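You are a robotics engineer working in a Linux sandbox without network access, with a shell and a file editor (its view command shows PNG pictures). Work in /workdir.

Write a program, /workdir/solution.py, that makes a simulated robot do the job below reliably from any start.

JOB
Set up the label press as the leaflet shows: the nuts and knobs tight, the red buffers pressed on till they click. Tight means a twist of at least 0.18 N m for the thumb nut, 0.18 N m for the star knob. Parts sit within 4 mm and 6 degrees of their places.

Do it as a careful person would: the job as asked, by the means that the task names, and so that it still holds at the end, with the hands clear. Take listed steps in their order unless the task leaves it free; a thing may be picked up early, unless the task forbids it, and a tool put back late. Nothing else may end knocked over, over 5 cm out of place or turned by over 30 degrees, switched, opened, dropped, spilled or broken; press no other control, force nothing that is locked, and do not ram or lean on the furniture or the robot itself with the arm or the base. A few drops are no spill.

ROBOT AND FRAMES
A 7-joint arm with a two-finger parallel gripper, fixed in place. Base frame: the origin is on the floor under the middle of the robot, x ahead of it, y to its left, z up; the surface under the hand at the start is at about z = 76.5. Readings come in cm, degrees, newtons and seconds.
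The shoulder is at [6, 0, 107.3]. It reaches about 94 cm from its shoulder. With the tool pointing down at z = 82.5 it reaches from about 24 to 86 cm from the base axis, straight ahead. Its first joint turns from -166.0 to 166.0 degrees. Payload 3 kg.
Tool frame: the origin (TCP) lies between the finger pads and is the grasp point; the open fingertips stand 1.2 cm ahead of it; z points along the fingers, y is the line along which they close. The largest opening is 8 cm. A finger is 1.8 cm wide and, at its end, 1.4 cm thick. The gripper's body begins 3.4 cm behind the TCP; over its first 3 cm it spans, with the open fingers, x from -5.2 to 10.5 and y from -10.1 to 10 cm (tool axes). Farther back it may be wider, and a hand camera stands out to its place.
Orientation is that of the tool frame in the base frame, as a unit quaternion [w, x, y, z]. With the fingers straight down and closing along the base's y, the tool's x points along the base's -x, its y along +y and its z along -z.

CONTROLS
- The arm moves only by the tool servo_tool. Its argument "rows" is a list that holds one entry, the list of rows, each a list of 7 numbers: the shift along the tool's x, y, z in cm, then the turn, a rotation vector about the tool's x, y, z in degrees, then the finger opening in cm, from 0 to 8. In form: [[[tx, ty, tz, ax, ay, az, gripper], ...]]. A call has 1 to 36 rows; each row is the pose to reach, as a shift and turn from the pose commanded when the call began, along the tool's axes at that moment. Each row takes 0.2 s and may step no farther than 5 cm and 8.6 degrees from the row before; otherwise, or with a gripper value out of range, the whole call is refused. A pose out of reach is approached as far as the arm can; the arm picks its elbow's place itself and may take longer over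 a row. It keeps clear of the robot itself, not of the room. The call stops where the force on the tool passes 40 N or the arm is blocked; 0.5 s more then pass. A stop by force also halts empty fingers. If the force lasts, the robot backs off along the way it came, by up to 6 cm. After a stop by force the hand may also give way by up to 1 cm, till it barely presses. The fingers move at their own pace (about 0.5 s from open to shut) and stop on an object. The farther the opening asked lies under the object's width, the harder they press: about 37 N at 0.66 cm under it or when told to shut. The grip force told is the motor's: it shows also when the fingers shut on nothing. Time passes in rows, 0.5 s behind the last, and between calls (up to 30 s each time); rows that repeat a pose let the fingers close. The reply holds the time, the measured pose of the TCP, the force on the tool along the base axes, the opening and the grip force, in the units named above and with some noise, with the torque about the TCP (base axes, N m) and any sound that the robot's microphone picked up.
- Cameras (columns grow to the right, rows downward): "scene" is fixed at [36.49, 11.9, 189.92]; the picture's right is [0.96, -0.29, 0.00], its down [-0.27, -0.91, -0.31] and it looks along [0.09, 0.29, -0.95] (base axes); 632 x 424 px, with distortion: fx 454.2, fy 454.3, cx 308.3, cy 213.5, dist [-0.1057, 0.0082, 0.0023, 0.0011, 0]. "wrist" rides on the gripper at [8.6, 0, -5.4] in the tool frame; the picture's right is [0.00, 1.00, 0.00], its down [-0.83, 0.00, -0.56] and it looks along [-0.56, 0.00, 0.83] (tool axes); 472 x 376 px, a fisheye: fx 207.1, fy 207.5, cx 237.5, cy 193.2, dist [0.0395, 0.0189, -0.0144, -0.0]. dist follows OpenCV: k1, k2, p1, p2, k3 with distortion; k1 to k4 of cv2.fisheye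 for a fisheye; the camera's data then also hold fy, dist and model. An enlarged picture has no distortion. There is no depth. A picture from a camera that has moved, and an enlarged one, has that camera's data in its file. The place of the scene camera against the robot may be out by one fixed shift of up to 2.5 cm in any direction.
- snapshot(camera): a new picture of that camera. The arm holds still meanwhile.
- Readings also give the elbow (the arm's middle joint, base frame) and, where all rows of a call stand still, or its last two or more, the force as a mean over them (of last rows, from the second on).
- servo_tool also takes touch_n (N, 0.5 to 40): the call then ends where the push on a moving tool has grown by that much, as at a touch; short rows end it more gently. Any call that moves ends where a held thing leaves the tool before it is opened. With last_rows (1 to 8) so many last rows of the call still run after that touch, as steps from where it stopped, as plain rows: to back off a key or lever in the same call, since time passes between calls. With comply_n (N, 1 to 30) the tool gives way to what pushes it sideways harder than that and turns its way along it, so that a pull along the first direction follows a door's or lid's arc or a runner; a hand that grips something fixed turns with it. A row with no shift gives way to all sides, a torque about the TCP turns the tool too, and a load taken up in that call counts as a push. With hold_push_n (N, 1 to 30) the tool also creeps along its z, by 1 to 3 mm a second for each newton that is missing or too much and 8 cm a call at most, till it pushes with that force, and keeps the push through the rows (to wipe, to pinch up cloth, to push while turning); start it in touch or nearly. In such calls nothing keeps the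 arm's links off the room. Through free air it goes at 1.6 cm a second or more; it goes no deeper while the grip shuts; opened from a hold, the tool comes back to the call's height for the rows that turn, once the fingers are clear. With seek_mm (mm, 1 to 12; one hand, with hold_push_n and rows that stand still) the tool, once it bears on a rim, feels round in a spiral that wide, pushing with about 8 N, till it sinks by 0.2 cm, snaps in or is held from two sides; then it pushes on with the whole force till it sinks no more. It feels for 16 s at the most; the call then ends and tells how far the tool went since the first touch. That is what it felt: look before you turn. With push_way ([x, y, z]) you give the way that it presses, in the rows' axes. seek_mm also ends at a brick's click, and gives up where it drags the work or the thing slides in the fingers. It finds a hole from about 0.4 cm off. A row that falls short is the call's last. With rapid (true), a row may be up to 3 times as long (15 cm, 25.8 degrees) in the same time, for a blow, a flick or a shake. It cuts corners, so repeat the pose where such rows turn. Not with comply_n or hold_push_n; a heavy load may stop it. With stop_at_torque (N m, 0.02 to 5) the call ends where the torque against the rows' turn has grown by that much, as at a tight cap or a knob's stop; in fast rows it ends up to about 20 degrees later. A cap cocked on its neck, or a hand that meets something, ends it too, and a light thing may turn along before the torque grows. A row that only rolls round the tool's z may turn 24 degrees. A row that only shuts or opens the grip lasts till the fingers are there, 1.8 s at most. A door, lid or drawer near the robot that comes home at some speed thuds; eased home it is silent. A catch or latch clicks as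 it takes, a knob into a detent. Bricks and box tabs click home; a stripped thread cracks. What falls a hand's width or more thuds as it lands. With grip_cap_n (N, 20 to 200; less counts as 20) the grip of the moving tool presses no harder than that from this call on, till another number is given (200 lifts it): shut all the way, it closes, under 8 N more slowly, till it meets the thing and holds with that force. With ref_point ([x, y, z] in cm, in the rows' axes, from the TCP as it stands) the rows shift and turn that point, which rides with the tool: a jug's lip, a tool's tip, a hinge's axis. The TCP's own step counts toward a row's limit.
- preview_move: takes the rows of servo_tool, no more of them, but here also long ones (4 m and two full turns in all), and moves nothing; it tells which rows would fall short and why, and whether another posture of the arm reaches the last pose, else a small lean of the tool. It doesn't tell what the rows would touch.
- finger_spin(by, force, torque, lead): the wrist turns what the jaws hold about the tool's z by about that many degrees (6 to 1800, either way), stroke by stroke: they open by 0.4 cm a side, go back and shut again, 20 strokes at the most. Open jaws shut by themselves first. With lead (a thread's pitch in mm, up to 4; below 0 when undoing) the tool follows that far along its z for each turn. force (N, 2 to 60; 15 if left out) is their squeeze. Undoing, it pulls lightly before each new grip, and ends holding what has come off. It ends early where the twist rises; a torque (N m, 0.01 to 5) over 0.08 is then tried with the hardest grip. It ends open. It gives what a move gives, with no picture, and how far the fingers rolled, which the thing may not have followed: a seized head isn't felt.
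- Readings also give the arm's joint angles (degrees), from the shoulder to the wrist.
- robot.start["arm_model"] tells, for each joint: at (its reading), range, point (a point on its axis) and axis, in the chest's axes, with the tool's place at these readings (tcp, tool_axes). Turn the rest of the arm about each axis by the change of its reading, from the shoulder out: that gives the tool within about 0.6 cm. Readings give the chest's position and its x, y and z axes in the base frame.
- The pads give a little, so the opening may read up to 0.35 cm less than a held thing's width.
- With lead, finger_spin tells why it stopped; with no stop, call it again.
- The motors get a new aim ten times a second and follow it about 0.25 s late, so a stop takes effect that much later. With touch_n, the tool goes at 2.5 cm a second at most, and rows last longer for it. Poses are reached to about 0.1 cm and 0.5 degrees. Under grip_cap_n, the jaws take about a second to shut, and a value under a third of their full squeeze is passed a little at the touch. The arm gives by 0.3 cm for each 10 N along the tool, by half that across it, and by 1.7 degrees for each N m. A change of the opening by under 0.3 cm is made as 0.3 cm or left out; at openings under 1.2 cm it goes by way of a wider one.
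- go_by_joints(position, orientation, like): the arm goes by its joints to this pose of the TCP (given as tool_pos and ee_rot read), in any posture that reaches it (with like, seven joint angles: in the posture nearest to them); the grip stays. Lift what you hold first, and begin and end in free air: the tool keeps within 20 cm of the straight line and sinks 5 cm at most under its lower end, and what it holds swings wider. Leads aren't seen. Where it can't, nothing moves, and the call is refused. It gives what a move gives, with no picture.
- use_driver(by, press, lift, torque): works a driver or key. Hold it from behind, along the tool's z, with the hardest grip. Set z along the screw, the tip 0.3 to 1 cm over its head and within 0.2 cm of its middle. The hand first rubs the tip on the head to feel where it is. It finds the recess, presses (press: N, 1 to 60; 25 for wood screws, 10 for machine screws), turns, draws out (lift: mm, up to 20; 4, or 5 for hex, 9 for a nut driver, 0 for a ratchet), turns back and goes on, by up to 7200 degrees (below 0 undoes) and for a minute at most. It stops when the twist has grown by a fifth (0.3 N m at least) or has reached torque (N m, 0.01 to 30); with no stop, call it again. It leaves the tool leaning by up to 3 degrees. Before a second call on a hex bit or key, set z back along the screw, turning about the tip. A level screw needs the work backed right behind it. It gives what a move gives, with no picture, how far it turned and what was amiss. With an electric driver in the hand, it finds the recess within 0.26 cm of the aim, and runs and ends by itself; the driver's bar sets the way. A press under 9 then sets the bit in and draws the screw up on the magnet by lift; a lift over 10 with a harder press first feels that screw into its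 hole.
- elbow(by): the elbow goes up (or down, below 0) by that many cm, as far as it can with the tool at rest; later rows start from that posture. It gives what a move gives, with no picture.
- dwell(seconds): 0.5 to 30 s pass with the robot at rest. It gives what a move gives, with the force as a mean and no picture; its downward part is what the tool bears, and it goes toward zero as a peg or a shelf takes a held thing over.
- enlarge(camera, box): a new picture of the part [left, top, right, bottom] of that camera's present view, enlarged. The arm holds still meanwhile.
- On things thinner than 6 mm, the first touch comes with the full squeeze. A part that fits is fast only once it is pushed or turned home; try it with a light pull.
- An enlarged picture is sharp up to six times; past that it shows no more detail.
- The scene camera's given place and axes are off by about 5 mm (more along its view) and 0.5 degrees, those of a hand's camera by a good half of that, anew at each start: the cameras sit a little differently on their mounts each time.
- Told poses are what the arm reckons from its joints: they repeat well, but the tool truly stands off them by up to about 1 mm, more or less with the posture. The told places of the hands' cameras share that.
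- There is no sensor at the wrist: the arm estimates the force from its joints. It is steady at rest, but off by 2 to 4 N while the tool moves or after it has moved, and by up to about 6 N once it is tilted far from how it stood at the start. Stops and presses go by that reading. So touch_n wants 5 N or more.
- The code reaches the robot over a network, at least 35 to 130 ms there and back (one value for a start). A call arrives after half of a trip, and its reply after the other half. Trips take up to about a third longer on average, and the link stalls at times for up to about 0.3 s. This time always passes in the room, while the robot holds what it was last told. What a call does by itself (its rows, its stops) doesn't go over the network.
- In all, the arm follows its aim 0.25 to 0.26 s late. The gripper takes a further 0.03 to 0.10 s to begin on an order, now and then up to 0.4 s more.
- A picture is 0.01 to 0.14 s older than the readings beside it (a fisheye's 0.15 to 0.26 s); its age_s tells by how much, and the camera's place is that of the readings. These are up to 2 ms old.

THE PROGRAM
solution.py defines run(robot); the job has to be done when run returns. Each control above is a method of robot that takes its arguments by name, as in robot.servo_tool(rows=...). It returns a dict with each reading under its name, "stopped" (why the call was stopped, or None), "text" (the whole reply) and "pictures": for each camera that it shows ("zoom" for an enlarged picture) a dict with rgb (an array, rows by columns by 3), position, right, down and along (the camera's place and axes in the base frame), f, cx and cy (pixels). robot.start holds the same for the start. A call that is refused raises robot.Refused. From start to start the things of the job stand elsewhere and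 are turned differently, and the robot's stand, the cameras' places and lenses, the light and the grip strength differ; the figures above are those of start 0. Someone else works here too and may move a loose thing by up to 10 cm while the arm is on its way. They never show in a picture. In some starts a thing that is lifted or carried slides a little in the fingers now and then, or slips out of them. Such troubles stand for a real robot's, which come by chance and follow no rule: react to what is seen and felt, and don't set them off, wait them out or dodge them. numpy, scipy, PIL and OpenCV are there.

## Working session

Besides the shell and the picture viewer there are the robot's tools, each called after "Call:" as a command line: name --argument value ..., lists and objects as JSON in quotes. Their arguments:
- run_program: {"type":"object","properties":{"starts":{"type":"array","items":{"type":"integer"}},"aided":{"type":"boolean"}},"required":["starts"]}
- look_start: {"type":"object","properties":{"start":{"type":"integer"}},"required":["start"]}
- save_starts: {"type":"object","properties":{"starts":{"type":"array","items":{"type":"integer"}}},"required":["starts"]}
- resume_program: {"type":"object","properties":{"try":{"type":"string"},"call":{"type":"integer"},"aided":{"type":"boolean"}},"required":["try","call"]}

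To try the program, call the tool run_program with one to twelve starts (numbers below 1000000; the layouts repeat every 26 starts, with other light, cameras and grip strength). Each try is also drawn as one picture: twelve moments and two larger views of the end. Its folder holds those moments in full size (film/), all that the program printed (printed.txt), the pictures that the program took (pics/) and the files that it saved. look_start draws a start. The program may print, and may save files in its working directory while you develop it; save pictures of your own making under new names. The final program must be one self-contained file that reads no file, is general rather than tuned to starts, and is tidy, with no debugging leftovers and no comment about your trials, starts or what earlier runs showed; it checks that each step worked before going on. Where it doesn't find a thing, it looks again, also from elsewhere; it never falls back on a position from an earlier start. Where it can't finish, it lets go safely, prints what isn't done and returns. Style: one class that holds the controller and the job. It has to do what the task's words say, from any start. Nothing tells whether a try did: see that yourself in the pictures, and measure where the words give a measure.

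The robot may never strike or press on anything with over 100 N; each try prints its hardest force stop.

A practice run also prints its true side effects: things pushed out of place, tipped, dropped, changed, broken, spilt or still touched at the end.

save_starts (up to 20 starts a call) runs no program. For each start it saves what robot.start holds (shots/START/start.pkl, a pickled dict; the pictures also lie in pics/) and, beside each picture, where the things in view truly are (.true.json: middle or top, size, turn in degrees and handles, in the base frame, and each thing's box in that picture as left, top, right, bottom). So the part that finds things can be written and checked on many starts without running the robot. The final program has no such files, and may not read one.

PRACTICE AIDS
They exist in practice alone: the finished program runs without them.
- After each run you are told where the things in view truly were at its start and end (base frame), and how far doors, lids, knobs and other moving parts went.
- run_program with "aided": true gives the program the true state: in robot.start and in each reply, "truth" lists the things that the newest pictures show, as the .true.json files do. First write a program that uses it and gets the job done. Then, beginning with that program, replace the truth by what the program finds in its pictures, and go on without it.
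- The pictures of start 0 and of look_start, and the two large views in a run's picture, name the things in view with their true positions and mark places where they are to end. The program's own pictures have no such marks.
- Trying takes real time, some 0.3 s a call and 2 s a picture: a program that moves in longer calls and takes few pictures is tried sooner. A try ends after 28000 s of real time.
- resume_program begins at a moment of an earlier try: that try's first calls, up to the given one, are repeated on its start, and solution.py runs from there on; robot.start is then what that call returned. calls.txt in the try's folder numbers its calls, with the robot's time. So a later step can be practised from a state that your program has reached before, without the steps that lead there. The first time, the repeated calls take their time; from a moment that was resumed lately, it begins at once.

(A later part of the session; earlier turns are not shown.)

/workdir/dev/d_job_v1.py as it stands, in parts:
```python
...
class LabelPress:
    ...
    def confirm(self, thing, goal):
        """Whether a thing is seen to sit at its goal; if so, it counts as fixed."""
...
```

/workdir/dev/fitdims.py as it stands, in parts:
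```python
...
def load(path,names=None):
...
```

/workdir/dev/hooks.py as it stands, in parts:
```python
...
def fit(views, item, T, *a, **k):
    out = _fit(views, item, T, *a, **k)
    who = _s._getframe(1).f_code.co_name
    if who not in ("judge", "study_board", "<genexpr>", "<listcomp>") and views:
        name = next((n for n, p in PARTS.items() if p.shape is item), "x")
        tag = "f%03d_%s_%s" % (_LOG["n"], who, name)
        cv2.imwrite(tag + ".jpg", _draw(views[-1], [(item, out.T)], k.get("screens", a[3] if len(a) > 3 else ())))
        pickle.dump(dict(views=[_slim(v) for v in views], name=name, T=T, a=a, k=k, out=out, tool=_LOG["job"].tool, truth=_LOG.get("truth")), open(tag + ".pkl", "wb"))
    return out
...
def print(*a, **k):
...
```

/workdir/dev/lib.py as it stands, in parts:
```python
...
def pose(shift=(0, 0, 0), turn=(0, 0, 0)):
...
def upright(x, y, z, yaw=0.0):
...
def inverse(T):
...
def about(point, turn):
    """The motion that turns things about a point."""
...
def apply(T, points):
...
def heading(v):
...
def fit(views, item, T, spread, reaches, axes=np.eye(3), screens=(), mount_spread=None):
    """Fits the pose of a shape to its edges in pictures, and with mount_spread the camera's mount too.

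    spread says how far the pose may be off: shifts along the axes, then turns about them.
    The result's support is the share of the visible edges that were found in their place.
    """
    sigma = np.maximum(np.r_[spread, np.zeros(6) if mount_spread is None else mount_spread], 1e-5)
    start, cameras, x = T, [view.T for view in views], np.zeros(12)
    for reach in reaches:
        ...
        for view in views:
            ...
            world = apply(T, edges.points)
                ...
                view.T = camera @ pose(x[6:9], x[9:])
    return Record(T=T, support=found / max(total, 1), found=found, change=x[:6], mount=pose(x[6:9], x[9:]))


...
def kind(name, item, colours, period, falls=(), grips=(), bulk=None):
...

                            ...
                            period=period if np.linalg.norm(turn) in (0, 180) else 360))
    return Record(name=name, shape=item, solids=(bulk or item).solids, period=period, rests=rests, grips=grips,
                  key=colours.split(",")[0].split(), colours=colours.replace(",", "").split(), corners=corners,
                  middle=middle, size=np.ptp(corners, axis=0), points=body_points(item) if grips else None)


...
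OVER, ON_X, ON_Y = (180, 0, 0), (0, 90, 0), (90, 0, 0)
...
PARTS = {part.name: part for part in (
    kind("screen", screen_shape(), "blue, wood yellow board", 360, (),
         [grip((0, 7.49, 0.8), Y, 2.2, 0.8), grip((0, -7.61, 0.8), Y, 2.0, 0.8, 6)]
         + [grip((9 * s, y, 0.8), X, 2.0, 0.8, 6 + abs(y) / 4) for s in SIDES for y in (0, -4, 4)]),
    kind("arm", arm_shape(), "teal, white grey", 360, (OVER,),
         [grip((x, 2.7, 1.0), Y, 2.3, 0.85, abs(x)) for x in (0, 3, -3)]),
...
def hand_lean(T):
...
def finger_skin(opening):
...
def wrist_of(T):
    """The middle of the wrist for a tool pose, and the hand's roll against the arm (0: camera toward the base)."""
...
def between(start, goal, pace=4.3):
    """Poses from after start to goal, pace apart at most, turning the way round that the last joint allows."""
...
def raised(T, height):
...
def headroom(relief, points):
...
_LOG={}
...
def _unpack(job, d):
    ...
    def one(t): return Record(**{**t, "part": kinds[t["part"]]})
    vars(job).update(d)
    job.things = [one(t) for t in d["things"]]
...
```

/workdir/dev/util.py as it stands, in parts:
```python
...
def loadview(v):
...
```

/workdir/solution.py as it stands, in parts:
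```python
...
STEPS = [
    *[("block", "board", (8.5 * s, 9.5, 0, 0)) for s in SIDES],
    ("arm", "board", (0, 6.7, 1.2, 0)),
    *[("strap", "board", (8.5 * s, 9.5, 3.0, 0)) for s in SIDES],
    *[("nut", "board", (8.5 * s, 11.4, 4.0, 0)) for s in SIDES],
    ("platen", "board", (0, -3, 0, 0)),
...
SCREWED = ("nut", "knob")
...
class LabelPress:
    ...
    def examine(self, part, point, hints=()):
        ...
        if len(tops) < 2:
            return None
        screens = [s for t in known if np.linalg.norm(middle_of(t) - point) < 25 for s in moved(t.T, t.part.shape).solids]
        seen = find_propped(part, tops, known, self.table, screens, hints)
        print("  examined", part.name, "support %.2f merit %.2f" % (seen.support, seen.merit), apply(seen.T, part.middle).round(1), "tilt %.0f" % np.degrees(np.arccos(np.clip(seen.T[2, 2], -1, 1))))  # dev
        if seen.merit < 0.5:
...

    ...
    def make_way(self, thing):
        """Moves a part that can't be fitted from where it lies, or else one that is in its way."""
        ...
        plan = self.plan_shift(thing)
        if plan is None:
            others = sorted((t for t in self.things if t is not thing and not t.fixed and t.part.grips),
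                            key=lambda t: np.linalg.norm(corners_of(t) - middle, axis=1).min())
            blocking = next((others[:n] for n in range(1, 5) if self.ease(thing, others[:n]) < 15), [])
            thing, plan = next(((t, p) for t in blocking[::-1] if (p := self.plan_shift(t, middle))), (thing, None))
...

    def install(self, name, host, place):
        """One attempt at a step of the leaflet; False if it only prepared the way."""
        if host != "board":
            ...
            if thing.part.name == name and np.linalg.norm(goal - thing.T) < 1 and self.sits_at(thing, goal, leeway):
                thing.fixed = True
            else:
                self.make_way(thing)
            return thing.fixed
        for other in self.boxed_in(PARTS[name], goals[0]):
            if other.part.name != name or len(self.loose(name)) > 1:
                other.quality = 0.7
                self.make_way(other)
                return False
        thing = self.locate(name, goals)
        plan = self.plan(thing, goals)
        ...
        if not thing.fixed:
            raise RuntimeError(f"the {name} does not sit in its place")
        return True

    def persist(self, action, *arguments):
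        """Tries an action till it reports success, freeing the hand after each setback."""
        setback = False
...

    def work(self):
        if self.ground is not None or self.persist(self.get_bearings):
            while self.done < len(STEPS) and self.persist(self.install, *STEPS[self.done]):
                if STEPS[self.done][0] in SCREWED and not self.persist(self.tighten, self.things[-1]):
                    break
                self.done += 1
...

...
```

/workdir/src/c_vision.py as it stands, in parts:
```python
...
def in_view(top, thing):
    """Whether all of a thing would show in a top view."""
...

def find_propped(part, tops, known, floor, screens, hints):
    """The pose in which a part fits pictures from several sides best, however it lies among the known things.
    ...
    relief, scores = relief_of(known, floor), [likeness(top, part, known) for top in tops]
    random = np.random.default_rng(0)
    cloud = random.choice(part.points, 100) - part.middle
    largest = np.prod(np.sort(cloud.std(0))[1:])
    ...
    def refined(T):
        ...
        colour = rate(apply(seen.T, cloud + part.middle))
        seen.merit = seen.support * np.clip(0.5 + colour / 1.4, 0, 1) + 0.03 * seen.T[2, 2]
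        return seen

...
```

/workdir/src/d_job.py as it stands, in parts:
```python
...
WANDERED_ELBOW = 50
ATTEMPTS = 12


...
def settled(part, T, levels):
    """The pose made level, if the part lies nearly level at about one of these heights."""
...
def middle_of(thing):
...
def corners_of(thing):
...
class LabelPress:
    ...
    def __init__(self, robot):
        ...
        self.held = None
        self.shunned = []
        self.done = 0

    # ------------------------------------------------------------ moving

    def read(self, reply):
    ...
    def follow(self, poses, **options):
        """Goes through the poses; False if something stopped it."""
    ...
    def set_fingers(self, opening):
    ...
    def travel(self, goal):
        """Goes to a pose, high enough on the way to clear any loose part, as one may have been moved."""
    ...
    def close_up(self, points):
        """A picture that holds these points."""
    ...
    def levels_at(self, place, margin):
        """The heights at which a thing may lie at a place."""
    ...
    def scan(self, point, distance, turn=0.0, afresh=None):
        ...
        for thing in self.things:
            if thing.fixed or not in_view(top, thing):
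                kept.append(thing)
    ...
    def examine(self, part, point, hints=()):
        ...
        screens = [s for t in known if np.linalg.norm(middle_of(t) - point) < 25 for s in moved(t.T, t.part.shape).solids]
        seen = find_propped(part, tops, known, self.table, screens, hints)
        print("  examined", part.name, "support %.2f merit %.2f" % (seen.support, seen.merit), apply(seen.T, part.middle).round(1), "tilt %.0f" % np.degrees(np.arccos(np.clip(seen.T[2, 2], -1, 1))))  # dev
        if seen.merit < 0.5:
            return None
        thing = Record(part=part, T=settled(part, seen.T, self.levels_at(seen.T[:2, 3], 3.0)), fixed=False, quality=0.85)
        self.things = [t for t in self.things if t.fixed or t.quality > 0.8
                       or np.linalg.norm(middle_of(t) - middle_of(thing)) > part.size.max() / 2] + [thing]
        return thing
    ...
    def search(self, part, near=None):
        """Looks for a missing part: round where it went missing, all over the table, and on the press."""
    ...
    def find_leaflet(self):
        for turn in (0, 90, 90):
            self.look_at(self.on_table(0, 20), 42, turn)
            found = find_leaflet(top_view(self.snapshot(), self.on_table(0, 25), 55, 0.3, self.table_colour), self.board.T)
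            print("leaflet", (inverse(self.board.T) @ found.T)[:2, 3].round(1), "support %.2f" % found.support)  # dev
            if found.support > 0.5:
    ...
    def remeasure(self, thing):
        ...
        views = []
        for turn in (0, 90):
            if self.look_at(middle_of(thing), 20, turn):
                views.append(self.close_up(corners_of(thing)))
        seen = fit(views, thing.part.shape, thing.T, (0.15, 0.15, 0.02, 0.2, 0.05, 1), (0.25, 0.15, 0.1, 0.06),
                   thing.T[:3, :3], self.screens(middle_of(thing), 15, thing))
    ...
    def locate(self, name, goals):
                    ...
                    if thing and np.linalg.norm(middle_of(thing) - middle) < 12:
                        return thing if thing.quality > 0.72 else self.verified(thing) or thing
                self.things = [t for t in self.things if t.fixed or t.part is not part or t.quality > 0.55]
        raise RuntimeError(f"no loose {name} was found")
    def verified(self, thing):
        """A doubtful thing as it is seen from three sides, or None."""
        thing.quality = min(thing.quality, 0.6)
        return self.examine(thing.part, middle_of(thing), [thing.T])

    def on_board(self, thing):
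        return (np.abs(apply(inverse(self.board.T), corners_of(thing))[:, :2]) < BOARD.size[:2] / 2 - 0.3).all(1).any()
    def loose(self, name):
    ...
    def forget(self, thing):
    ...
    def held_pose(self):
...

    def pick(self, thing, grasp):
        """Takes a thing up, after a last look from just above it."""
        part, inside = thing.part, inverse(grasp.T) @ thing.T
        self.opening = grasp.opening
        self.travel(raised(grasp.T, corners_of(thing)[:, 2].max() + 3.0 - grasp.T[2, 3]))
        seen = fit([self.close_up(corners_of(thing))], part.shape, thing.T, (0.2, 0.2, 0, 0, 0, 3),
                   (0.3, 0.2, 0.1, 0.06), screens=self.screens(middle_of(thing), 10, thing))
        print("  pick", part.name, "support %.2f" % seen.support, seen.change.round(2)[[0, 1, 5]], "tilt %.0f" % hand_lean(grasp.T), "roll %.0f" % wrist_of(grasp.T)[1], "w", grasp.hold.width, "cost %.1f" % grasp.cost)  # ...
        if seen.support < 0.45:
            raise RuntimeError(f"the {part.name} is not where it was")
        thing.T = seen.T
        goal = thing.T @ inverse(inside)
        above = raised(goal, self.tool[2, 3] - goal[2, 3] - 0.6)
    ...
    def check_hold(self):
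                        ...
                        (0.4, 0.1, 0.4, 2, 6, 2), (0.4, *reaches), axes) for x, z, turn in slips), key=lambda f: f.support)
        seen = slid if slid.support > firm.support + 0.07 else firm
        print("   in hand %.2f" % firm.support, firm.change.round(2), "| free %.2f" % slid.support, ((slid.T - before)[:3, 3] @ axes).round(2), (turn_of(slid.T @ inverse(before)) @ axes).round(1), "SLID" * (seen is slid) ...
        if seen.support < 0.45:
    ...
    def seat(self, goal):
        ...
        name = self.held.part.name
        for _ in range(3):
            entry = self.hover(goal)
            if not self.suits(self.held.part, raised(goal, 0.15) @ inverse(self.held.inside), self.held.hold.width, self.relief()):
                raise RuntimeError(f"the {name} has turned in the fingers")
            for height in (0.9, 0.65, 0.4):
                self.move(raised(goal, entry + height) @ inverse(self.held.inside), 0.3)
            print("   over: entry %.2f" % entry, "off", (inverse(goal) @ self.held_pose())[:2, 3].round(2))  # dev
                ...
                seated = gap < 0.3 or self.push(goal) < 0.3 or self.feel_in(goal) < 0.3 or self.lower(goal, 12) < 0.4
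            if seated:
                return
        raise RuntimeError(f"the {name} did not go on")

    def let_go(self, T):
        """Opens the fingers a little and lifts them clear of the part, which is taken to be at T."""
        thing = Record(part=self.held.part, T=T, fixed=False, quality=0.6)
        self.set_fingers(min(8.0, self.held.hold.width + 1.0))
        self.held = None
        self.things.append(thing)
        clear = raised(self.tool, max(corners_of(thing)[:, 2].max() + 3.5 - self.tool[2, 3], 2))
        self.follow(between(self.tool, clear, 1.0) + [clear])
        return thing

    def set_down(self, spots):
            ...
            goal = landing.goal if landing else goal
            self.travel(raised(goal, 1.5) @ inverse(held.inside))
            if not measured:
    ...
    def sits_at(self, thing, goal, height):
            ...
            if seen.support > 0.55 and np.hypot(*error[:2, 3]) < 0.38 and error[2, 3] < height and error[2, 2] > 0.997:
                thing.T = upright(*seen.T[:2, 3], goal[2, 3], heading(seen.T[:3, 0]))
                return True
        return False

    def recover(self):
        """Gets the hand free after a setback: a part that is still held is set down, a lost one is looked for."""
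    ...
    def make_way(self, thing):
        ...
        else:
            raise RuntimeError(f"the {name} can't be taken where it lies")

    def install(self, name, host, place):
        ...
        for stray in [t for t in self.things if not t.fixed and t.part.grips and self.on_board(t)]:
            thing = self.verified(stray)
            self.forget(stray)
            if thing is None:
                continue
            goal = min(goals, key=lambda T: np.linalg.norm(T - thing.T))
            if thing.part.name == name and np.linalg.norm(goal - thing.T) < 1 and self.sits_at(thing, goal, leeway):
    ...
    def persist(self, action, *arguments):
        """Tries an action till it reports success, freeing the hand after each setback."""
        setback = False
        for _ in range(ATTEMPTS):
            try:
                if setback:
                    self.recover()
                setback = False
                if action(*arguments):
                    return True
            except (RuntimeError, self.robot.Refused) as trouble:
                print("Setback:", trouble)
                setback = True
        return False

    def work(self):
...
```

```bash
cd /workdir && for f in runs/01[2-9]_*/out.txt runs/021_*/out.txt; do awk -v f=$f '/  pick /{p=$2} /SLID/{print f, p, $0; getline; print "        next:", $0}' $f; done | cut -c6-210 | head -90
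```

```text
016_start0/out.txt arm    in hand 0.53 [ 0.02 -0.03 -0.01 -0.03  1.22  0.33] | free 0.93 [ 0.17  0.01 -0.08] [-0.1  6.   0.2] SLID
   next:    over: entry 1.76 off [-0.11  0.01]
016_start12/out.txt strap    in hand 0.88 [-0.19  0.08 -0.03  0.08 -0.76 -0.67] | free 0.97 [ 0.09  0.08 -0.19] [ 0.1  0.1 -0.6] SLID
   next:    over: entry 1.60 off [-0.03  0.03]
016_start3/out.txt buffer    in hand 0.55 [-0.06  0.01 -0.01 -0.04  1.    0.03] | free 0.89 [ 0.24  0.03 -0.28] [ 0.  -0.2  0. ] SLID
   next:    over: entry 0.78 off [-0.   -0.08]
016_start6/out.txt strap    in hand 0.76 [ 0.1   0.    0.02 -0.01 -1.34  0.24] | free 0.92 [0.02 0.   0.2 ] [ 0.1 -0.1  0.1] SLID
   next:    over: entry 1.60 off [-0.02 -0.03]
016_start9/out.txt peg    in hand 0.87 [-0.14  0.07 -0.02 -0.04  1.03 -0.59] | free 0.95 [ 0.32 -0.02 -0.32] [0.1 1.4 0.3] SLID
   next:    lowered: gap 0.05 off [-0.05  0.01] [ 0.2 -0.1 -0.2] F [0.6, 0.7, 1.4] 
017_start26/out.txt pot    in hand 0.70 [-0.16  0.05  0.02 -0.55 -0.17 -0.01] | free 0.81 [-0.34  0.03  0.1 ] [-0.4 -1.1 -0. ] SLID
   next:    over: entry 0.91 off [-0.06  0.  ]
017_start28/out.txt buffer    in hand 0.77 [-0.24  0.01 -0.03  0.1   0.79  0.02] | free 0.87 [-0.02 -0.   -0.2 ] [0.8 0.2 0. ] SLID
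   next:    over: entry 0.78 off [-0.04  0.06]
017_start29/out.txt buffer    in hand 0.65 [ 0.04  0.04  0.01 -0.01 -0.61 -0.1 ] | free 1.00 [-0.25  0.05  0.03] [ 0.1 -5.9  0.1] SLID
   next:    lowered: gap -0.15 off [0.06 0.02] [ 0.   0.  -0.2] F [-1.9, 0.6, 2.8] 
017_start29/out.txt knob    in hand 0.57 [-0.11  0.13 -0.01  0.04  0.07  1.12] | free 0.69 [-0.05  0.15 -0.07] [-0.3 -0.6  1.9] SLID
   next:    lowered: gap 0.06 off [0.02 0.02] [-0.1 -0.1 -0. ] F [-1.5, 0.5, -0.6] 
017_start32/out.txt block    in hand 0.91 [-0.02  0.03 -0.01  0.12  0.65 -0.46] | free 1.00 [ 0.06  0.01 -0.02] [0.  1.7 0.1] SLID
   next:    lowered: gap 0.17 off [-0.03  0.06] [-0.2  0.1  0.1] F [-1.3, -0.3, 1.6] 
017_start34/out.txt pot    in hand 0.77 [-0.04 -0.03  0.02  0.13 -0.22  0.37] | free 0.96 [-0.56  0.   -0.22] [-0.1 -9.3 -0. ] SLID
   next:    lowered: gap 0.02 off [0.02 0.07] [-0.1  0.1 -0. ] F [0.1, 1.1, -2.1] 
017_start34/out.txt pot    in hand 0.66 [-0.07  0.03  0.02 -0.19 -0.29  0.01] | free 0.83 [-0.26  0.02  0.1 ] [-0.1 -1.3 -0. ] SLID
   next:    over: entry 0.91 off [-0.01  0.01]
017_start37/out.txt buffer    in hand 0.68 [-0.11  0.04 -0.    0.14  0.08 -0.09] | free 0.82 [-0.46  0.09  0.19] [  0.1 -11.2  -0. ] SLID
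   next:    lowered: gap -0.10 off [ 0. -0.] [-0.1  0.  -0.1] F [0.2, 0.9, -0.2] 
017_start37/out.txt knob    in hand 0.73 [-0.12 -0.01 -0.01  0.33  1.32 -0.26] | free 0.92 [-0.04  0.01 -0.13] [ 0.1 -0.4  0.3] SLID
   next:    lowered: gap 0.08 off [0.02 0.04] [-0.1  0.1  0.1] F [0.6, 0.8, 3.2] 
017_start38/out.txt clamp    in hand 0.86 [ 0.11  0.04  0.03 -0.04  0.42 -0.03] | free 0.94 [-0.01  0.04  0.15] [-0.1 -0.3  0.1] SLID
   next:    over: entry 1.55 off [-0.    0.03]
017_start39/out.txt nut    in hand 0.83 [-0.06  0.04  0.01  0.32  0.18  0.6 ] | free 0.96 [-0.21  0.05  0.1 ] [ 0.4 -0.4  0.2] SLID
   next:    lowered: gap -0.20 off [ 0.03 -0.01] [ 0.  -0.1 -0.1] F [2.8, 0.6, -0.6] 
017_start39/out.txt clamp    in hand 0.57 [ 0.04  0.07  0.01 -0.02 -0.82  0.25] | free 0.95 [-0.09  0.04  0.32] [-0.2 -0.4  0.2] SLID
   next:    over: entry 1.55 off [0.03 0.02]
017_start40/out.txt block    in hand 0.82 [-0.12  0.02 -0.02  0.06 -0.32  0.03] | free 0.89 [-0.06  0.03 -0.08] [-0.   0.8  0. ] SLID
   next:    over: entry 4.60 off [ 0.07 -0.01]
017_start41/out.txt squeegee    in hand 0.62 [-0.14 -0.02  0.    0.86  0.37 -0.92] | free 0.95 [-0.12 -0.05  0.62] [ 0.9 -1.3 -0.5] SLID
   next:    lowered: gap 0.06 off [ 0.02 -0.09] [-0.1 -0.3  0.1] F [-1.0, 0.8, 0.5] 
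019_start28/out.txt strap    in hand 0.38 [ 0.04 -0.03 -0.01 -0.12 -0.27  1.01] | free 0.75 [ 0.2   0.   -0.33] [ 0.  -4.  -0.1] SLID
   next:    over: entry 1.60 off [ 0.04 -0.04]
019_start28/out.txt strap    in hand 0.54 [-0.01  0.03 -0.    0.1  -0.64  0.13] | free 0.82 [0.02 0.04 0.23] [ 0.   4.6 -0.2] SLID
   next:    over: entry 1.60 off [ 0.02 -0.09]
019_start58/out.txt block    in hand 0.47 [-0.06  0.05  0.   -0.    0.59 -0.34] | free 0.97 [-0.02  0.02  0.58] [-0.6 11.4  1.2] SLID
   next:    lowered: gap -0.47 off [ 0.04 -0.04] [-0.2  0.   0.1] F [-1.2, -0.3, 3.1] 
019_start64/out.txt strap    in hand 0.90 [-0.05  0.02 -0.01 -0.01  0.33  0.4 ] | free 1.00 [ 0.24  0.04 -0.21] [0.3 0.2 0.8] SLID
   next:    lowered: gap -0.07 off [ 0.07 -0.03] [0.3 0.1 0.3] F [0.2, 0.9, -0.6] 
019_start67/out.txt strap    in hand 0.77 [ 0.21  0.01  0.04  0.06  1.02 -0.  ] | free 0.90 [-0.05  0.06  0.23] [-0.  -0.2 -0.1] SLID
   next:    over: entry 1.60 off [-0.05 -0.01]
021_start28/out.txt strap    in hand 0.72 [ 0.15 -0.06  0.02 -0.57  0.09  1.83] | free 0.93 [-0.13  0.04  0.24] [-2.8 -0.1 -0.4] SLID
   next:    over: entry 1.60 off [-0.02 -0.04]
021_start28/out.txt peg    in hand 0.82 [-0.19  0.02 -0.05  0.01 -1.98  0.18] | free 0.90 [-0.02  0.03 -0.18] [ 0.  -1.8  0.1] SLID
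   next:    lowered: gap 0.06 off [-0.06  0.02] [-0.  -0.2 -0.2] F [0.2, -3.1, 1.8] 
021_start28/out.txt peg    in hand 0.76 [-0.16 -0.03 -0.02  0.11  0.5   1.39] | free 0.95 [ 0.23 -0.03 -0.2 ] [0.5 1.7 1.3] SLID
   next:    lowered: gap 0.30 off [-0.01  0.03] [ 0.3 -0.1 -0.2] F [-0.1, 0.2, 5.6] 
021_start28/out.txt peg    in hand 0.79 [-0.01  0.02  0.03  0.07 -1.65  0.04] | free 0.87 [-0.15  0.03  0.19] [-0.3 -0.5  0. ] SLID
   next:    over: entry 1.35 off [-0.07  0.05]
021_start31/out.txt peg    in hand 0.78 [-0.05 -0.05 -0.01  0.07  0.25  0.62] | free 0.91 [ 0.41 -0.03 -0.3 ] [0.2 0.8 0.4] SLID
   next:    lowered: gap 0.51 off [-0.01  0.01] [0.1 0.  0.1] F [-1.9, -0.3, 1.1] 
021_start31/out.txt peg    in hand 0.40 [ 0.08  0.03  0.   -0.11 -0.07 -0.01] | free 0.92 [-0.26  0.05  0.38] [-0.3 -1.7  0. ] SLID
   next:    over: entry 1.35 off [-0.01  0.05]
021_start35/out.txt peg    in hand 0.56 [-0.05  0.01 -0.    0.02  0.56  0.25] | free 0.79 [ 0.74  0.   -0.35] [0.1 3.5 0.2] SLID
   next:    lowered: gap 0.07 off [-0.07  0.04] [-0.2  0.4  0.1] F [1.3, 1.0, 0.9] 
021_start35/out.txt peg    in hand 0.85 [-0.17  0.   -0.03  0.03  0.06  0.29] | free 0.92 [ 0.34 -0.   -0.29] [0.1 0.8 0.3] SLID
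   next:    lowered: gap 0.11 off [-0.11  0.02] [-0.5 -0.1 -0.1] F [0.8, 0.3, 2.4] 
021_start35/out.txt screen    in hand 0.60 [ 0.04  0.04  0.01 -0.68 -1.02 -0.19] | free 0.88 [-0.02  0.    0.37] [ 0.3 -0.1  0.1] SLID
   next:    over: entry 3.15 off [0.06 0.04]
021_start35/out.txt pot    in hand 0.66 [-0.05  0.    0.01  0.06  0.08  0.  ] | free 0.79 [-0.14  0.    0.05] [ 0.2 -0.4  0. ] SLID
   next:    over: entry 0.91 off [-0.    0.11]
021_start36/out.txt strap    in hand 0.88 [ 0.03 -0.01  0.   -0.13  1.97 -0.26] | free 1.00 [ 0.18 -0.03 -0.19] [ 1.2  5.5 -0.5] SLID
   next:    lowered: gap 0.10 off [0.1  0.02] [-0.2 -0.1  0. ] F [-2.7, 0.2, 1.3] 
021_start36/out.txt peg    in hand 0.49 [-0.02  0.02  0.    0.03 -0.89  0.71] | free 0.83 [-0.07  0.02  0.61] [-0.  -7.8 -0.1] SLID
   next:    lowered: gap -0.03 off [0.01 0.05] [-0.2 -0.  -0.1] F [-1.2, 1.2, -0.7] 
021_start36/out.txt peg    in hand 0.82 [-0.25  0.04 -0.03  0.03  0.07  0.34] | free 0.91 [ 0.15  0.05 -0.26] [0.1 0.7 0.3] SLID
   next:    lowered: gap 0.20 off [-0.   -0.03] [-0.4 -0.4 -0. ] F [-2.0, -2.5, 2.6] 
021_start36/out.txt peg    in hand 0.13 [-0.07 -0.05 -0.   -0.02  0.03  0.  ] | free 0.93 [-0.06  0.05  0.87] [-0.6 -0.3 -0. ] SLID
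   next:    over: entry 1.35 off [0.03 0.02]
021_start36/out.txt knob    in hand 0.66 [ 0.04 -0.02 -0.    0.5  -0.69 -1.47] | free 0.73 [ 0.06 -0.08 -0.02] [ 2.4 -1.1 -2.4] SLID
   next: Setback: the knob has turned in the fingers
021_start36/out.txt knob    in hand 0.50 [ 0.04  0.09  0.    0.3  -0.74 -0.18] | free 0.62 [ 0.17  0.08 -0.19] [ 0.5 -6.2  0.1] SLID
   next: Setback: the knob has turned in the fingers
021_start52/out.txt peg    in hand 0.05 [ 0.12  0.02  0.    0.06 -0.14  0.  ] | free 0.59 [0.42 0.05 1.52] [-0.   3.9  0. ] SLID
   next:    lowered: gap 0.52 off [-0.03 -0.11] [-0.  -0.2  0. ] F [0.3, 0.8, -0.5] 
021_start52/out.txt knob    in hand 0.36 [-0.01  0.03 -0.01  0.06 -0.1   0.29] | free 0.66 [ 0.14 -0.04 -0.13] [ 4.6  1.8 -2.1] SLID
   next:    lowered: gap -0.02 off [-0.02 -0.  ] [0.1 0.1 0.1] F [-0.4, 0.5, -0.4] 
021_start55/out.txt nut    in hand 0.84 [ 0.05  0.07  0.02 -0.    0.51 -0.  ] | free 0.93 [-0.09  0.07  0.13] [0.2 0.9 0. ] SLID
   next:    lowered: gap -0.11 off [ 0.08 -0.05] [-0.   0.1  0.4] F [0.7, 2.2, -0.5] 
021_start55/out.txt knob    in hand 0.71 [-0.1   0.08 -0.01 -0.47 -0.23  1.89] | free 0.81 [-0.06  0.1  -0.06] [-1.5 -1.4  2.7] SLID
   next:    lowered: gap 0.04 off [-0.02 -0.05] [ 0.1 -0.1  0. ] F [1.1, 1.2, -2.3] 
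021_start55/out.txt pot    in hand 0.69 [-0.01  0.02  0.03  0.38  0.13  0.01] | free 0.80 [-0.15  0.03  0.09] [ 0.4 -0.5  0. ] SLID
   next:    over: entry 0.91 off [-0.04 -0.01]
```

```bash
cd /workdir && cat > dev/t12.py <<'E'
import sys,glob,pickle,collections,numpy as np
sys.path.insert(0,'dev')
from util import *
import lib as S
res=collections.defaultdict(list)
def ev(f): return 2*f.found-f.found/max(f.support,1e-6)
for p in sorted(glob.glob('runs/021_*/f*_pick_*.pkl')+glob.glob('runs/017_*/f*_pick_*.pkl')):
    d=pickle.load(open(p,'rb')); part=S.PARTS[d['name']]
    if d['name'] not in ('nut','knob','buffer','block','pot','arm','peg','screen','squeegee'): continue
    vs=[loadview(v) for v in d['views']]
    fs=[S.fit(vs,part.shape,d['T']@S.about(part.middle,t),*d['a'],**d['k']) for t in ((0,0,0),(180,0,0),(0,180,0),(0,0,180))]
    alt=max(fs[1:3],key=ev)
    res[d['name']].append((ev(alt)-ev(fs[0]),fs[0].support,alt.support,fs[0].found,alt.found,fs[3].support,d['T'][2,2],p))
for n,r in res.items():
    r.sort(reverse=True)
    print(n,len(r),'median',np.round(np.median([x[:6] for x in r],0),2))
    for x in r[:7]: print('   ',np.round(x[:7],2),x[7])
E
export OMP_NUM_THREADS=1 OPENBLAS_NUM_THREADS=1; python3 dev/build.py; time python3 dev/t12.py
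```

```text
block 67 median [-107.13    0.93    0.77  232.02  156.07    0.93]
    [1.0477e+02 1.0000e-02 1.2000e-01 3.5900e+00 2.4470e+01 1.0000e-02
 1.0000e+00] runs/021_start33/f047_pick_block.pkl
    [6.3e+01 1.0e-02 1.0e-02 3.0e+00 3.0e+00 1.0e-02 1.0e+00] runs/021_start35/f070_pick_block.pkl
    [4.311e+01 4.000e-02 0.000e+00 1.017e+01 2.200e-01 4.000e-02 1.000e+00] runs/017_start32/f069_pick_block.pkl
    [3.789e+01 2.000e-02 3.000e-02 4.390e+00 4.330e+00 2.000e-02 1.000e+00] runs/017_start40/f055_pick_block.pkl
    [-12.42   0.84   0.87 169.06 146.85   0.84   1.  ] runs/021_start58/f078_pick_block.pkl
    [-19.47   0.86   0.87 171.17 145.43   0.86   1.  ] runs/017_start32/f054_pick_block.pkl
    [-2.0740e+01  8.5000e-01  7.1000e-01  1.5432e+02  1.7945e+02  8.5000e-01
  1.0000e-02] runs/021_start35/f126_pick_block.pkl
arm 24 median [-4.3416e+02  7.9000e-01  1.8000e-01  3.0895e+02  5.3900e+01  1.6000e-01]
    [-3.5772e+02  6.9000e-01  1.4000e-01  2.6933e+02  4.0970e+01  1.7000e-01
  1.0000e+00] runs/021_start31/f112_pick_arm.pkl
    [-3.6998e+02  7.8000e-01  2.6000e-01  3.0676e+02  8.1270e+01  1.4000e-01
  1.0000e+00] runs/021_start67/f092_pick_arm.pkl
    [-3.7263e+02  7.7000e-01  2.1000e-01  2.9882e+02  6.2000e+01  1.6000e-01
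  1.0000e+00] runs/017_start26/f076_pick_arm.pkl
    [-3.7419e+02  7.5000e-01  2.3000e-01  2.9264e+02  7.4050e+01  1.7000e-01
  1.0000e+00] runs/017_start28/f107_pick_arm.pkl
    [-3.8284e+02  7.3000e-01  1.8000e-01  2.8613e+02  5.9700e+01  1.6000e-01
  1.0000e+00] runs/021_start28/f114_pick_arm.pkl
    [-3.8596e+02  7.9000e-01  2.5000e-01  3.0743e+02  7.7450e+01  1.7000e-01
  1.0000e+00] runs/021_start27/f090_pick_arm.pkl
    [-3.8976e+02  7.7000e-01  1.9000e-01  2.9920e+02  5.4320e+01  1.2000e-01
  1.0000e+00] runs/017_start39/f075_pick_arm.pkl
nut 63 median [-156.44    0.87    0.31  109.14   53.05    0.87]
    [ 73.31   0.42   0.66  49.66 115.31   0.42   1.  ] runs/021_start33/f855_pick_nut.pkl
    [ 59.57   0.44   0.63  51.82 111.11   0.44   1.  ] runs/021_start33/f845_pick_nut.pkl
    [-4.529e+01  1.000e-02  0.000e+00  9.800e-01  8.300e-01  1.000e-02
  1.000e+00] runs/021_start67/f271_pick_nut.pkl
    [-111.65    0.73    0.34   85.64   60.82    0.73    1.  ] runs/017_start32/f224_pick_nut.pkl
    [-119.64    0.86    0.38  100.6    53.77    0.86    1.  ] runs/021_start31/f327_pick_nut.pkl
    [-126.78    0.73    0.29   84.38   51.99    0.73    1.  ] runs/017_start39/f192_pick_nut.pkl
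    [-127.93    0.87    0.34   92.51   51.05    0.87    1.  ] runs/017_start34/f194_pick_nut.pkl
buffer 53 median [-23.63   0.96   0.73  72.42  72.59   0.96]
    [-10.76   0.89   0.95  85.78  68.4    0.89   0.  ] runs/021_start58/f558_pick_buffer.pkl
    [-1.674e+01  9.000e-01  9.100e-01  8.380e+01  6.443e+01  9.200e-01
  2.000e-02] runs/021_start58/f575_pick_buffer.pkl
    [-20.64   0.9    0.71  68.77  69.95   0.92   1.  ] runs/017_start26/f280_pick_buffer.pkl
    [-21.63   0.95   0.73  70.98  72.67   0.95   1.  ] runs/021_start58/f476_pick_buffer.pkl
    [-21.63   0.87   0.67  65.56  67.24   0.88   1.  ] runs/017_start26/f298_pick_buffer.pkl
    [-22.11   0.95   0.73  71.58  72.53   0.97   1.  ] runs/021_start55/f405_pick_buffer.pkl
    [-22.14   0.95   0.73  70.93  71.86   0.95   1.  ] runs/021_start58/f497_pick_buffer.pkl
peg 81 median [-75.02   0.94   0.58 104.79  80.5    0.94]
    [-13.25   0.62   0.59  88.93  68.3    0.62  -0.14] runs/021_start36/f523_pick_peg.pkl
    [-28.04   0.63   0.5   69.87  71.85   0.62   1.  ] runs/021_start31/f573_pick_peg.pkl
    [-60.58   0.86   0.57  96.96  81.17   0.86   1.  ] runs/021_start63/f517_pick_peg.pkl
    [-63.7    0.96   0.63  98.65  75.8    0.95  -0.  ] runs/021_start35/f560_pick_peg.pkl
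    [-63.74   0.95   0.7  101.22  56.35   0.94  -0.  ] runs/021_start31/f538_pick_peg.pkl
    [-64.02   0.87   0.57  98.37  80.36   0.88   1.  ] runs/017_start37/f417_pick_peg.pkl
    [-64.72   0.92   0.61 105.08  86.22   0.92   1.  ] runs/021_start67/f447_pick_peg.pkl
screen 29 median [-273.88    0.95    0.99  403.23  115.      0.71]
    [ 18.48   0.51   0.6  218.68  67.92   0.62   1.  ] runs/017_start28/f638_pick_screen.pkl
    [-124.49    0.77    0.99  334.88  111.14    0.97    1.  ] runs/017_start28/f463_pick_screen.pkl
    [-148.48    0.8     0.99  352.75  116.01    1.      1.  ] runs/017_start28/f550_pick_screen.pkl
    [-149.75    0.8     0.99  352.88  115.      1.      1.  ] runs/017_start28/f725_pick_screen.pkl
    [-162.16    0.8     0.94  348.16  107.08    1.      1.  ] runs/017_start28/f377_pick_screen.pkl
    [-192.33    0.78    0.72  338.2    82.03    0.88    1.  ] runs/017_start28/f595_pick_screen.pkl
    [-205.      0.87    1.    371.5   110.      0.64    1.  ] runs/021_start58/f775_pick_screen.pkl
knob 57 median [-178.58    0.85    0.23  104.79   38.59    0.25]
    [-29.22   0.08   0.12   9.72  20.61   0.09   1.  ] runs/021_start64/f587_pick_knob.pkl
    [-35.65   0.43   0.28  68.62  37.3    0.34  -0.53] runs/021_start52/f675_pick_knob.pkl
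    [-63.58   0.76   0.35  57.51  29.72   0.48   0.95] runs/021_start52/f928_pick_knob.pkl
    [-132.7     0.66    0.23   81.58   40.23    0.24    1.  ] runs/017_start41/f477_pick_knob.pkl
    [-135.08    0.68    0.24   83.98   41.44    0.2     1.  ] runs/021_start36/f766_pick_knob.pkl
    [-138.82    0.67    0.22   82.52   38.11    0.23    1.  ] runs/017_start40/f522_pick_knob.pkl
    [-149.38    0.81    0.29   99.38   49.69    0.32    1.  ] runs/021_start67/f817_pick_knob.pkl
pot 22 median [-150.57    0.79    0.34  129.62   59.38    0.79]
    [-90.53   0.64   0.37 105.85  64.58   0.64   1.  ] runs/017_start26/f530_pick_pot.pkl
    [-108.89    0.97    0.36   83.27   37.83    0.97    1.  ] runs/017_start38/f573_pick_pot.pkl
    [-130.72    0.8     0.42  135.82   73.46    0.8     1.  ] runs/021_start63/f791_pick_pot.pkl
    [-131.32    0.78    0.39  132.57   69.41    0.78    1.  ] runs/017_start37/f631_pick_pot.pkl
    [-138.08    0.78    0.37  127.42   64.38    0.78    1.  ] runs/017_start32/f578_pick_pot.pkl
    [-138.66    0.75    0.34  124.46   60.63    0.75    1.  ] runs/017_start41/f544_pick_pot.pkl
    [-139.14    0.78    0.37  129.17   63.6     0.78    1.  ] runs/021_start58/f980_pick_pot.pkl
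squeegee 22 median [-2.6946e+02  9.5000e-01  1.4000e-01  1.2121e+02  3.0680e+01  9.5000e-01]
    [-170.25    0.65    0.23  107.77   50.15    0.65    1.  ] runs/017_start41/f561_pick_squeegee.pkl
    [-1.8937e+02  6.7000e-01  1.8000e-01  9.8880e+01  3.8690e+01  6.7000e-01
  1.0000e+00] runs/021_start67/f916_pick_squeegee.pkl
    [-2.3431e+02  8.9000e-01  2.0000e-01  1.1478e+02  4.5630e+01  8.9000e-01
  1.0000e+00] runs/017_start41/f574_pick_squeegee.pkl
    [-2.4093e+02  9.1000e-01  2.0000e-01  1.1757e+02  4.3110e+01  9.1000e-01
  1.0000e+00] runs/021_start35/f892_pick_squeegee.pkl
    [-2.5533e+02  9.2000e-01  1.8000e-01  1.2008e+02  4.2910e+01  9.2000e-01
  1.0000e+00] runs/021_start31/f521_pick_squeegee.pkl
    [-2.5566e+02  9.6000e-01  1.8000e-01  1.2152e+02  3.8190e+01  9.6000e-01
  1.0000e+00] runs/017_start26/f547_pick_squeegee.pkl
    [-2.5727e+02  9.5000e-01  1.7000e-01  1.2084e+02  3.7200e+01  9.5000e-01
  1.0000e+00] runs/021_start31/f835_pick_squeegee.pkl
real	0m58.784s
user	0m55.826s
sys	0m1.018s
```

```bash
cd /workdir && cp -r src src_bak_021 && cat > /tmp/e.py <<'E'
import sys; sys.path.insert(0,'dev'); from ed import *
sub(G,'''    The result's support is the share of the visible edges that were found in their place.
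''','''    The result's support is the share of the visible edges that were found in their place, and its evidence
    is how many more were found than missed.
''')
sub(G,'''    return Record(T=T, support=found / max(total, 1), found=found, change=x[:6], mount=pose(x[6:9], x[9:]))''',
'''    return Record(T=T, support=found / max(total, 1), found=found, evidence=2 * found - total,
                  change=x[:6],  # dev
                  mount=pose(x[6:9], x[9:]))''')
sub(M,'''period=period, rests=rests, grips=grips,
''','''period=period, rests=rests, grips=grips,
                  overturns=[OVER, (0, 180, 0)] if OVER in falls else [],
''')
sub(V,'''def find_propped(part, tops, known, floor, screens, hints):''','''def find_propped(part, tops, known, floor, screens, hints, random):''')
sub(V,'''    random = np.random.default_rng(0)
''','')
sub(V,'''        seen.merit = seen.support * np.clip(0.5 + colour / 1.4, 0, 1) + 0.03 * seen.T[2, 2]
''','''        seen.merit = seen.support * min(1, seen.found / 70) * np.clip(0.5 + colour / 1.4, 0, 1) + 0.03 * seen.T[2, 2]
''')
sub(J,'''ATTEMPTS = 12
''','''ATTEMPTS = 25
PATIENCE = 6
# The quality of a thing whose pose is known better than a look from above could tell.
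SURE = 2.0
''')
sub(J,'''        self.shunned = []
        self.done = 0
''','''        self.shunned = []
        self.puzzles = []
        self.random = np.random.default_rng(0)
        self.done = 0
''')
sub(J,'''            if thing.fixed or not in_view(top, thing):''','''            if thing.fixed or thing.quality == SURE or not in_view(top, thing):''')
sub(J,'''        seen = find_propped(part, tops, known, self.table, screens, hints)
''','''        for _ in range(3):
            seen = find_propped(part, tops, known, self.table, screens, hints, self.random)
            hints = [seen.T]
            if not 0.35 < seen.merit < 0.75:
                break
''')
sub(J,'''        thing = Record(part=part, T=settled(part, seen.T, self.levels_at(seen.T[:2, 3], 3.0)), fixed=False, quality=0.85)
''','''        thing = Record(part=part, T=settled(part, seen.T, self.levels_at(seen.T[:2, 3], 3.0)), fixed=False,
                       quality=SURE if seen.merit > 0.65 else 0.85)
''')
sub(J,'''        for turn in (0, 90, 90):
            if not self.loose(name):
                self.search(part, middle)
''','''        for turn in (0, 90):
            if not self.loose(name):
                self.search(part, middle)
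''')
sub(J,'''                        return thing if thing.quality > 0.72 else self.verified(thing) or thing
''','''                        puzzling = any(np.linalg.norm(middle_of(thing) - place) < 1.5 for place in self.puzzles)
                        return thing if thing.quality > 0.72 and not puzzling else self.verified(thing) or thing
''')
sub(J,'''        """A doubtful thing as it is seen from three sides, or None."""
        thing.quality = min(thing.quality, 0.6)
''','''        """A doubtful thing as it is seen from three sides, or None."""
        if thing.quality == SURE:
            return thing
        thing.quality = min(thing.quality, 0.6)
''')
sub(J,'''    def pick(self, thing, grasp):
        """Takes a thing up, after a last look from just above it."""
        part, inside = thing.part, inverse(grasp.T) @ thing.T
        self.opening = grasp.opening
        self.travel(raised(grasp.T, corners_of(thing)[:, 2].max() + 3.0 - grasp.T[2, 3]))
        seen = fit([self.close_up(corners_of(thing))], part.shape, thing.T, (0.2, 0.2, 0, 0, 0, 3),
                   (0.3, 0.2, 0.1, 0.06), screens=self.screens(middle_of(thing), 10, thing))
        print("  pick", part.name, "support %.2f" % seen.support, seen.change.round(2)[[0, 1, 5]], "tilt %.0f" % hand_lean(grasp.T), "roll %.0f" % wrist_of(grasp.T)[1], "w", grasp.hold.width, "cost %.1f" % grasp.cost)  # dev
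        if seen.support < 0.45:
            raise RuntimeError(f"the {part.name} is not where it was")
        thing.T = seen.T
''','''    def confirm(self, thing):
        """Measures the pose of a thing from just above it, and checks that it lies the way up that was thought."""
        part, view, screens = thing.part, self.close_up(corners_of(thing)), self.screens(middle_of(thing), 10, thing)
        seen, *others = [fit([view], part.shape, thing.T @ about(part.middle, turn), (0.2, 0.2, 0, 0, 0, 3),
                             (0.3, 0.2, 0.1, 0.06), screens=screens) for turn in [(0, 0, 0), *part.overturns]]
        print("  confirm", part.name, "support %.2f" % seen.support, seen.change.round(2)[[0, 1, 5]], [round(o.evidence - seen.evidence) for o in others])  # dev
        for other in others:
            if other.support > 0.5 and other.evidence > seen.evidence + 5:
                thing.T, thing.quality = other.T, SURE
                raise RuntimeError(f"the {part.name} lies the other way up")
        if seen.support < 0.45:
            self.puzzles.append(middle_of(thing))
            self.forget(thing)
            raise RuntimeError(f"the {part.name} is not where it was")
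        thing.T = seen.T

    def pick(self, thing, grasp):
        """Takes a thing up, after a last look from just above it."""
        part, inside = thing.part, inverse(grasp.T) @ thing.T
        self.opening = grasp.opening
        self.travel(raised(grasp.T, corners_of(thing)[:, 2].max() + 3.0 - grasp.T[2, 3]))
        print("  pick", part.name, "tilt %.0f" % hand_lean(grasp.T), "roll %.0f" % wrist_of(grasp.T)[1], "w", grasp.hold.width, "cost %.1f" % grasp.cost)  # dev
        self.confirm(thing)
        thing.quality = 0.7
''')
sub(J,'''        seen = slid if slid.support > firm.support + 0.07 else firm
''','''        seen = slid if slid.support > firm.support + max(0.07, 0.3 * (1 - firm.support)) else firm
''')
sub(J,'''            if seated:
                return
''','''                error = (goal - self.held_pose())[:2, 3]
                if seated and np.linalg.norm(error) > 0.25:
                    self.follow(between(self.tool, pose((*error, 0.05)) @ self.tool, 0.1), touch_n=6)
                    print("   centred", error.round(2), (goal - self.held_pose())[:2, 3].round(2))  # dev
            if seated:
                return
''')
sub(J,'''    def let_go(self, T):
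        """Opens the fingers a little and lifts them clear of the part, which is taken to be at T."""
        thing = Record(part=self.held.part, T=T, fixed=False, quality=0.6)
        self.set_fingers(min(8.0, self.held.hold.width + 1.0))
        self.held = None
        self.things.append(thing)
        clear = raised(self.tool, max(corners_of(thing)[:, 2].max() + 3.5 - self.tool[2, 3], 2))
        self.follow(between(self.tool, clear, 1.0) + [clear])
        return thing
''','''    def open_fingers(self, least, most):
        """Opens the fingers at least that wide, and wider as far as there is room."""
        def roomy(opening):
            return headroom(relief, apply(self.tool, finger_skin(round(opening, 1)))) > -0.1

        relief = self.relief(0.5)
        self.set_fingers(min(8.0, max([least, *itertools.takewhile(roomy, np.linspace(least, most, 5))])))

    def let_go(self, T):
        """Opens the fingers and lifts them clear of the part, which is taken to be at T."""
        thing = Record(part=self.held.part, T=T, fixed=False, quality=0.6)
        width = max(self.held.hold.width, self.reply["width"])
        self.open_fingers(width + 1.0, width + 2.2)
        self.held = None
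        self.things.append(thing)
        clear = raised(self.tool, max(corners_of(thing)[:, 2].max() + 3.5 - self.tool[2, 3], 2))
        self.follow(between(self.tool, clear, 1.0) + [clear])
        self.open_fingers(self.opening, 8.0)
        return thing
''')
sub(J,'''            self.travel(raised(goal, 1.5) @ inverse(held.inside))''','''            self.travel(raised(goal, 1.2 if measured else 2.2) @ inverse(held.inside))''')
sub(J,'''                thing.T = upright(*seen.T[:2, 3], goal[2, 3], heading(seen.T[:3, 0]))
                return True
        return False
''','''                thing.T = upright(*seen.T[:2, 3], goal[2, 3], heading(seen.T[:3, 0]))
                return True
        thing.T, thing.quality = (seen.T, SURE) if seen.support > 0.8 else (thing.T, 0.6)
        return False
''')
sub(J,'''        else:
            raise RuntimeError(f"the {name} can't be taken where it lies")''','''        else:
            thing.quality = 0.6
            raise RuntimeError(f"the {name} can't be taken where it lies")''')
sub(J,'''            thing = self.verified(stray)
            self.forget(stray)
            if thing is None:
''','''            thing = self.verified(stray)
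            if thing is not stray:
                self.forget(stray)
            if thing is None:
''')
sub(J,'''        setback = False
        for _ in range(ATTEMPTS):
            try:
                if setback:
                    self.recover()
                setback = False
                if action(*arguments):
                    return True
            except (RuntimeError, self.robot.Refused) as trouble:
                print("Setback:", trouble)
                setback = True
        return False
''','''        setbacks, upset = [], False
        for _ in range(ATTEMPTS):
            try:
                if upset:
                    self.recover()
                upset = False
                if action(*arguments):
                    return True
            except (RuntimeError, self.robot.Refused) as trouble:
                print("Setback:", trouble)
                setbacks, upset = setbacks + [str(trouble)], True
                if setbacks.count(str(trouble)) >= PATIENCE:
                    break
        return False
''')
sub(H,'''    vars(job).update(d)''','''    vars(job).update(d); job.__dict__.setdefault("puzzles", [])''')
sub(H,'''    if who not in ("judge", "study_board", "<genexpr>", "<listcomp>") and views:''','''    if who == "<listcomp>" and _s._getframe(2).f_code.co_name == "confirm": who = "confirm"
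    if who == "confirm":
        if _LOG.get("conf") == _LOG["n"]: return out
        _LOG["conf"] = _LOG["n"]; who = "pick"
    if who not in ("judge", "study_board", "<genexpr>", "<listcomp>", "refined") and views:''')
E
python3 /tmp/e.py && python3 dev/build.py && grep -n "self.things\[-1\]" src/d_job.py; python3 --version
```

```text
970:                if STEPS[self.done][0] in SCREWED and not self.persist(self.tighten, self.things[-1]):
Python 3.13.15
```

```bash
cd /workdir && cat > /tmp/e.py <<'E'
import sys; sys.path.insert(0,'dev'); from ed import *
sub(J,'''        thing.T, thing.quality = (seen.T, SURE) if seen.support > 0.8 else (thing.T, 0.6)
''','''        thing.T, thing.quality = (seen.T, SURE) if seen.support > 0.8 and not thing.fixed else (thing.T, 0.6)
''')
sub(J,'''        """One attempt at a step of the leaflet; False if it only prepared the way."""''','''        """One attempt at a step of the leaflet; gives the part in its place, or None if it only prepared the way."""''')
sub(J,'''                thing.fixed = True
            else:
                self.make_way(thing)
            return thing.fixed
''','''                thing.fixed = True
                return thing
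            return self.make_way(thing)
''')
sub(J,'''                other.quality = 0.7
                self.make_way(other)
                return False
''','''                other.quality = 0.7
                return self.make_way(other)
''')
sub(J,'''        if plan is None:
            self.make_way(thing)
            return False
        self.pick''','''        if plan is None:
            return self.make_way(thing)
        self.pick''')
sub(J,'''            raise RuntimeError(f"the {name} does not sit in its place")
        return True
''','''            raise RuntimeError(f"the {name} does not sit in its place")
        return thing
''')
sub(J,'''        """Tries an action till it reports success, freeing the hand after each setback."""''','''        """Tries an action till it gives a result, freeing the hand after each setback; None if it never does."""''')
sub(J,'''                if action(*arguments):
                    return True
''','''                if result := action(*arguments):
                    return result
''')
sub(J,'''                    break
        return False

    def work''','''                    break
        return None

    def work''')
sub(J,'''            while self.done < len(STEPS) and self.persist(self.install, *STEPS[self.done]):
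                if STEPS[self.done][0] in SCREWED and not self.persist(self.tighten, self.things[-1]):
''','''            while self.done < len(STEPS) and (thing := self.persist(self.install, *STEPS[self.done])):
                if thing.part.name in SCREWED and not self.persist(self.tighten, thing):
''')
E
python3 /tmp/e.py && python3 dev/build.py && python3 -m pyflakes solution.py 2>&1 | head; ls runs/021_start33/state_* runs/021_start64/state_*| tail -50 | xargs -n1 basename | tr '\n' ' '
```

```text
python3.13: No module named pyflakes
state_823_step6.pkl state_835_recover.pkl state_839_step6.pkl state_845_recover.pkl state_849_step6.pkl state_856_end.pkl state_047_step0.pkl state_068_step1.pkl state_088_step2.pkl state_1056_step14.pkl state_108_step3.pkl state_1204_recover.pkl state_1270_step14.pkl state_128_step4.pkl state_1416_recover.pkl state_143_recover.pkl state_1480_step14.pkl state_148_step4.pkl state_1628_recover.pkl state_1696_step14.pkl state_170_step5.pkl state_1847_recover.pkl state_1911_step14.pkl state_195_tighten5.pkl state_2058_recover.pkl state_2122_step14.pkl state_2272_recover.pkl state_2332_step14.pkl state_241_step6.pkl state_2482_end.pkl state_264_tighten6.pkl state_309_step7.pkl state_330_step8.pkl state_351_step9.pkl state_372_step10.pkl state_387_recover.pkl state_395_step10.pkl state_417_step11.pkl state_435_step11.pkl state_455_step12.pkl state_481_step13.pkl state_507_step14.pkl state_530_recover.pkl state_546_step14.pkl state_575_step14.pkl state_587_recover.pkl state_645_step14.pkl state_778_recover.pkl state_842_step14.pkl state_992_recover.pkl 
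```

```bash
cd /workdir && python3 dev/build.py runs/021_start33/state_849_step6.pkl
```

```text
resume at call 849
```

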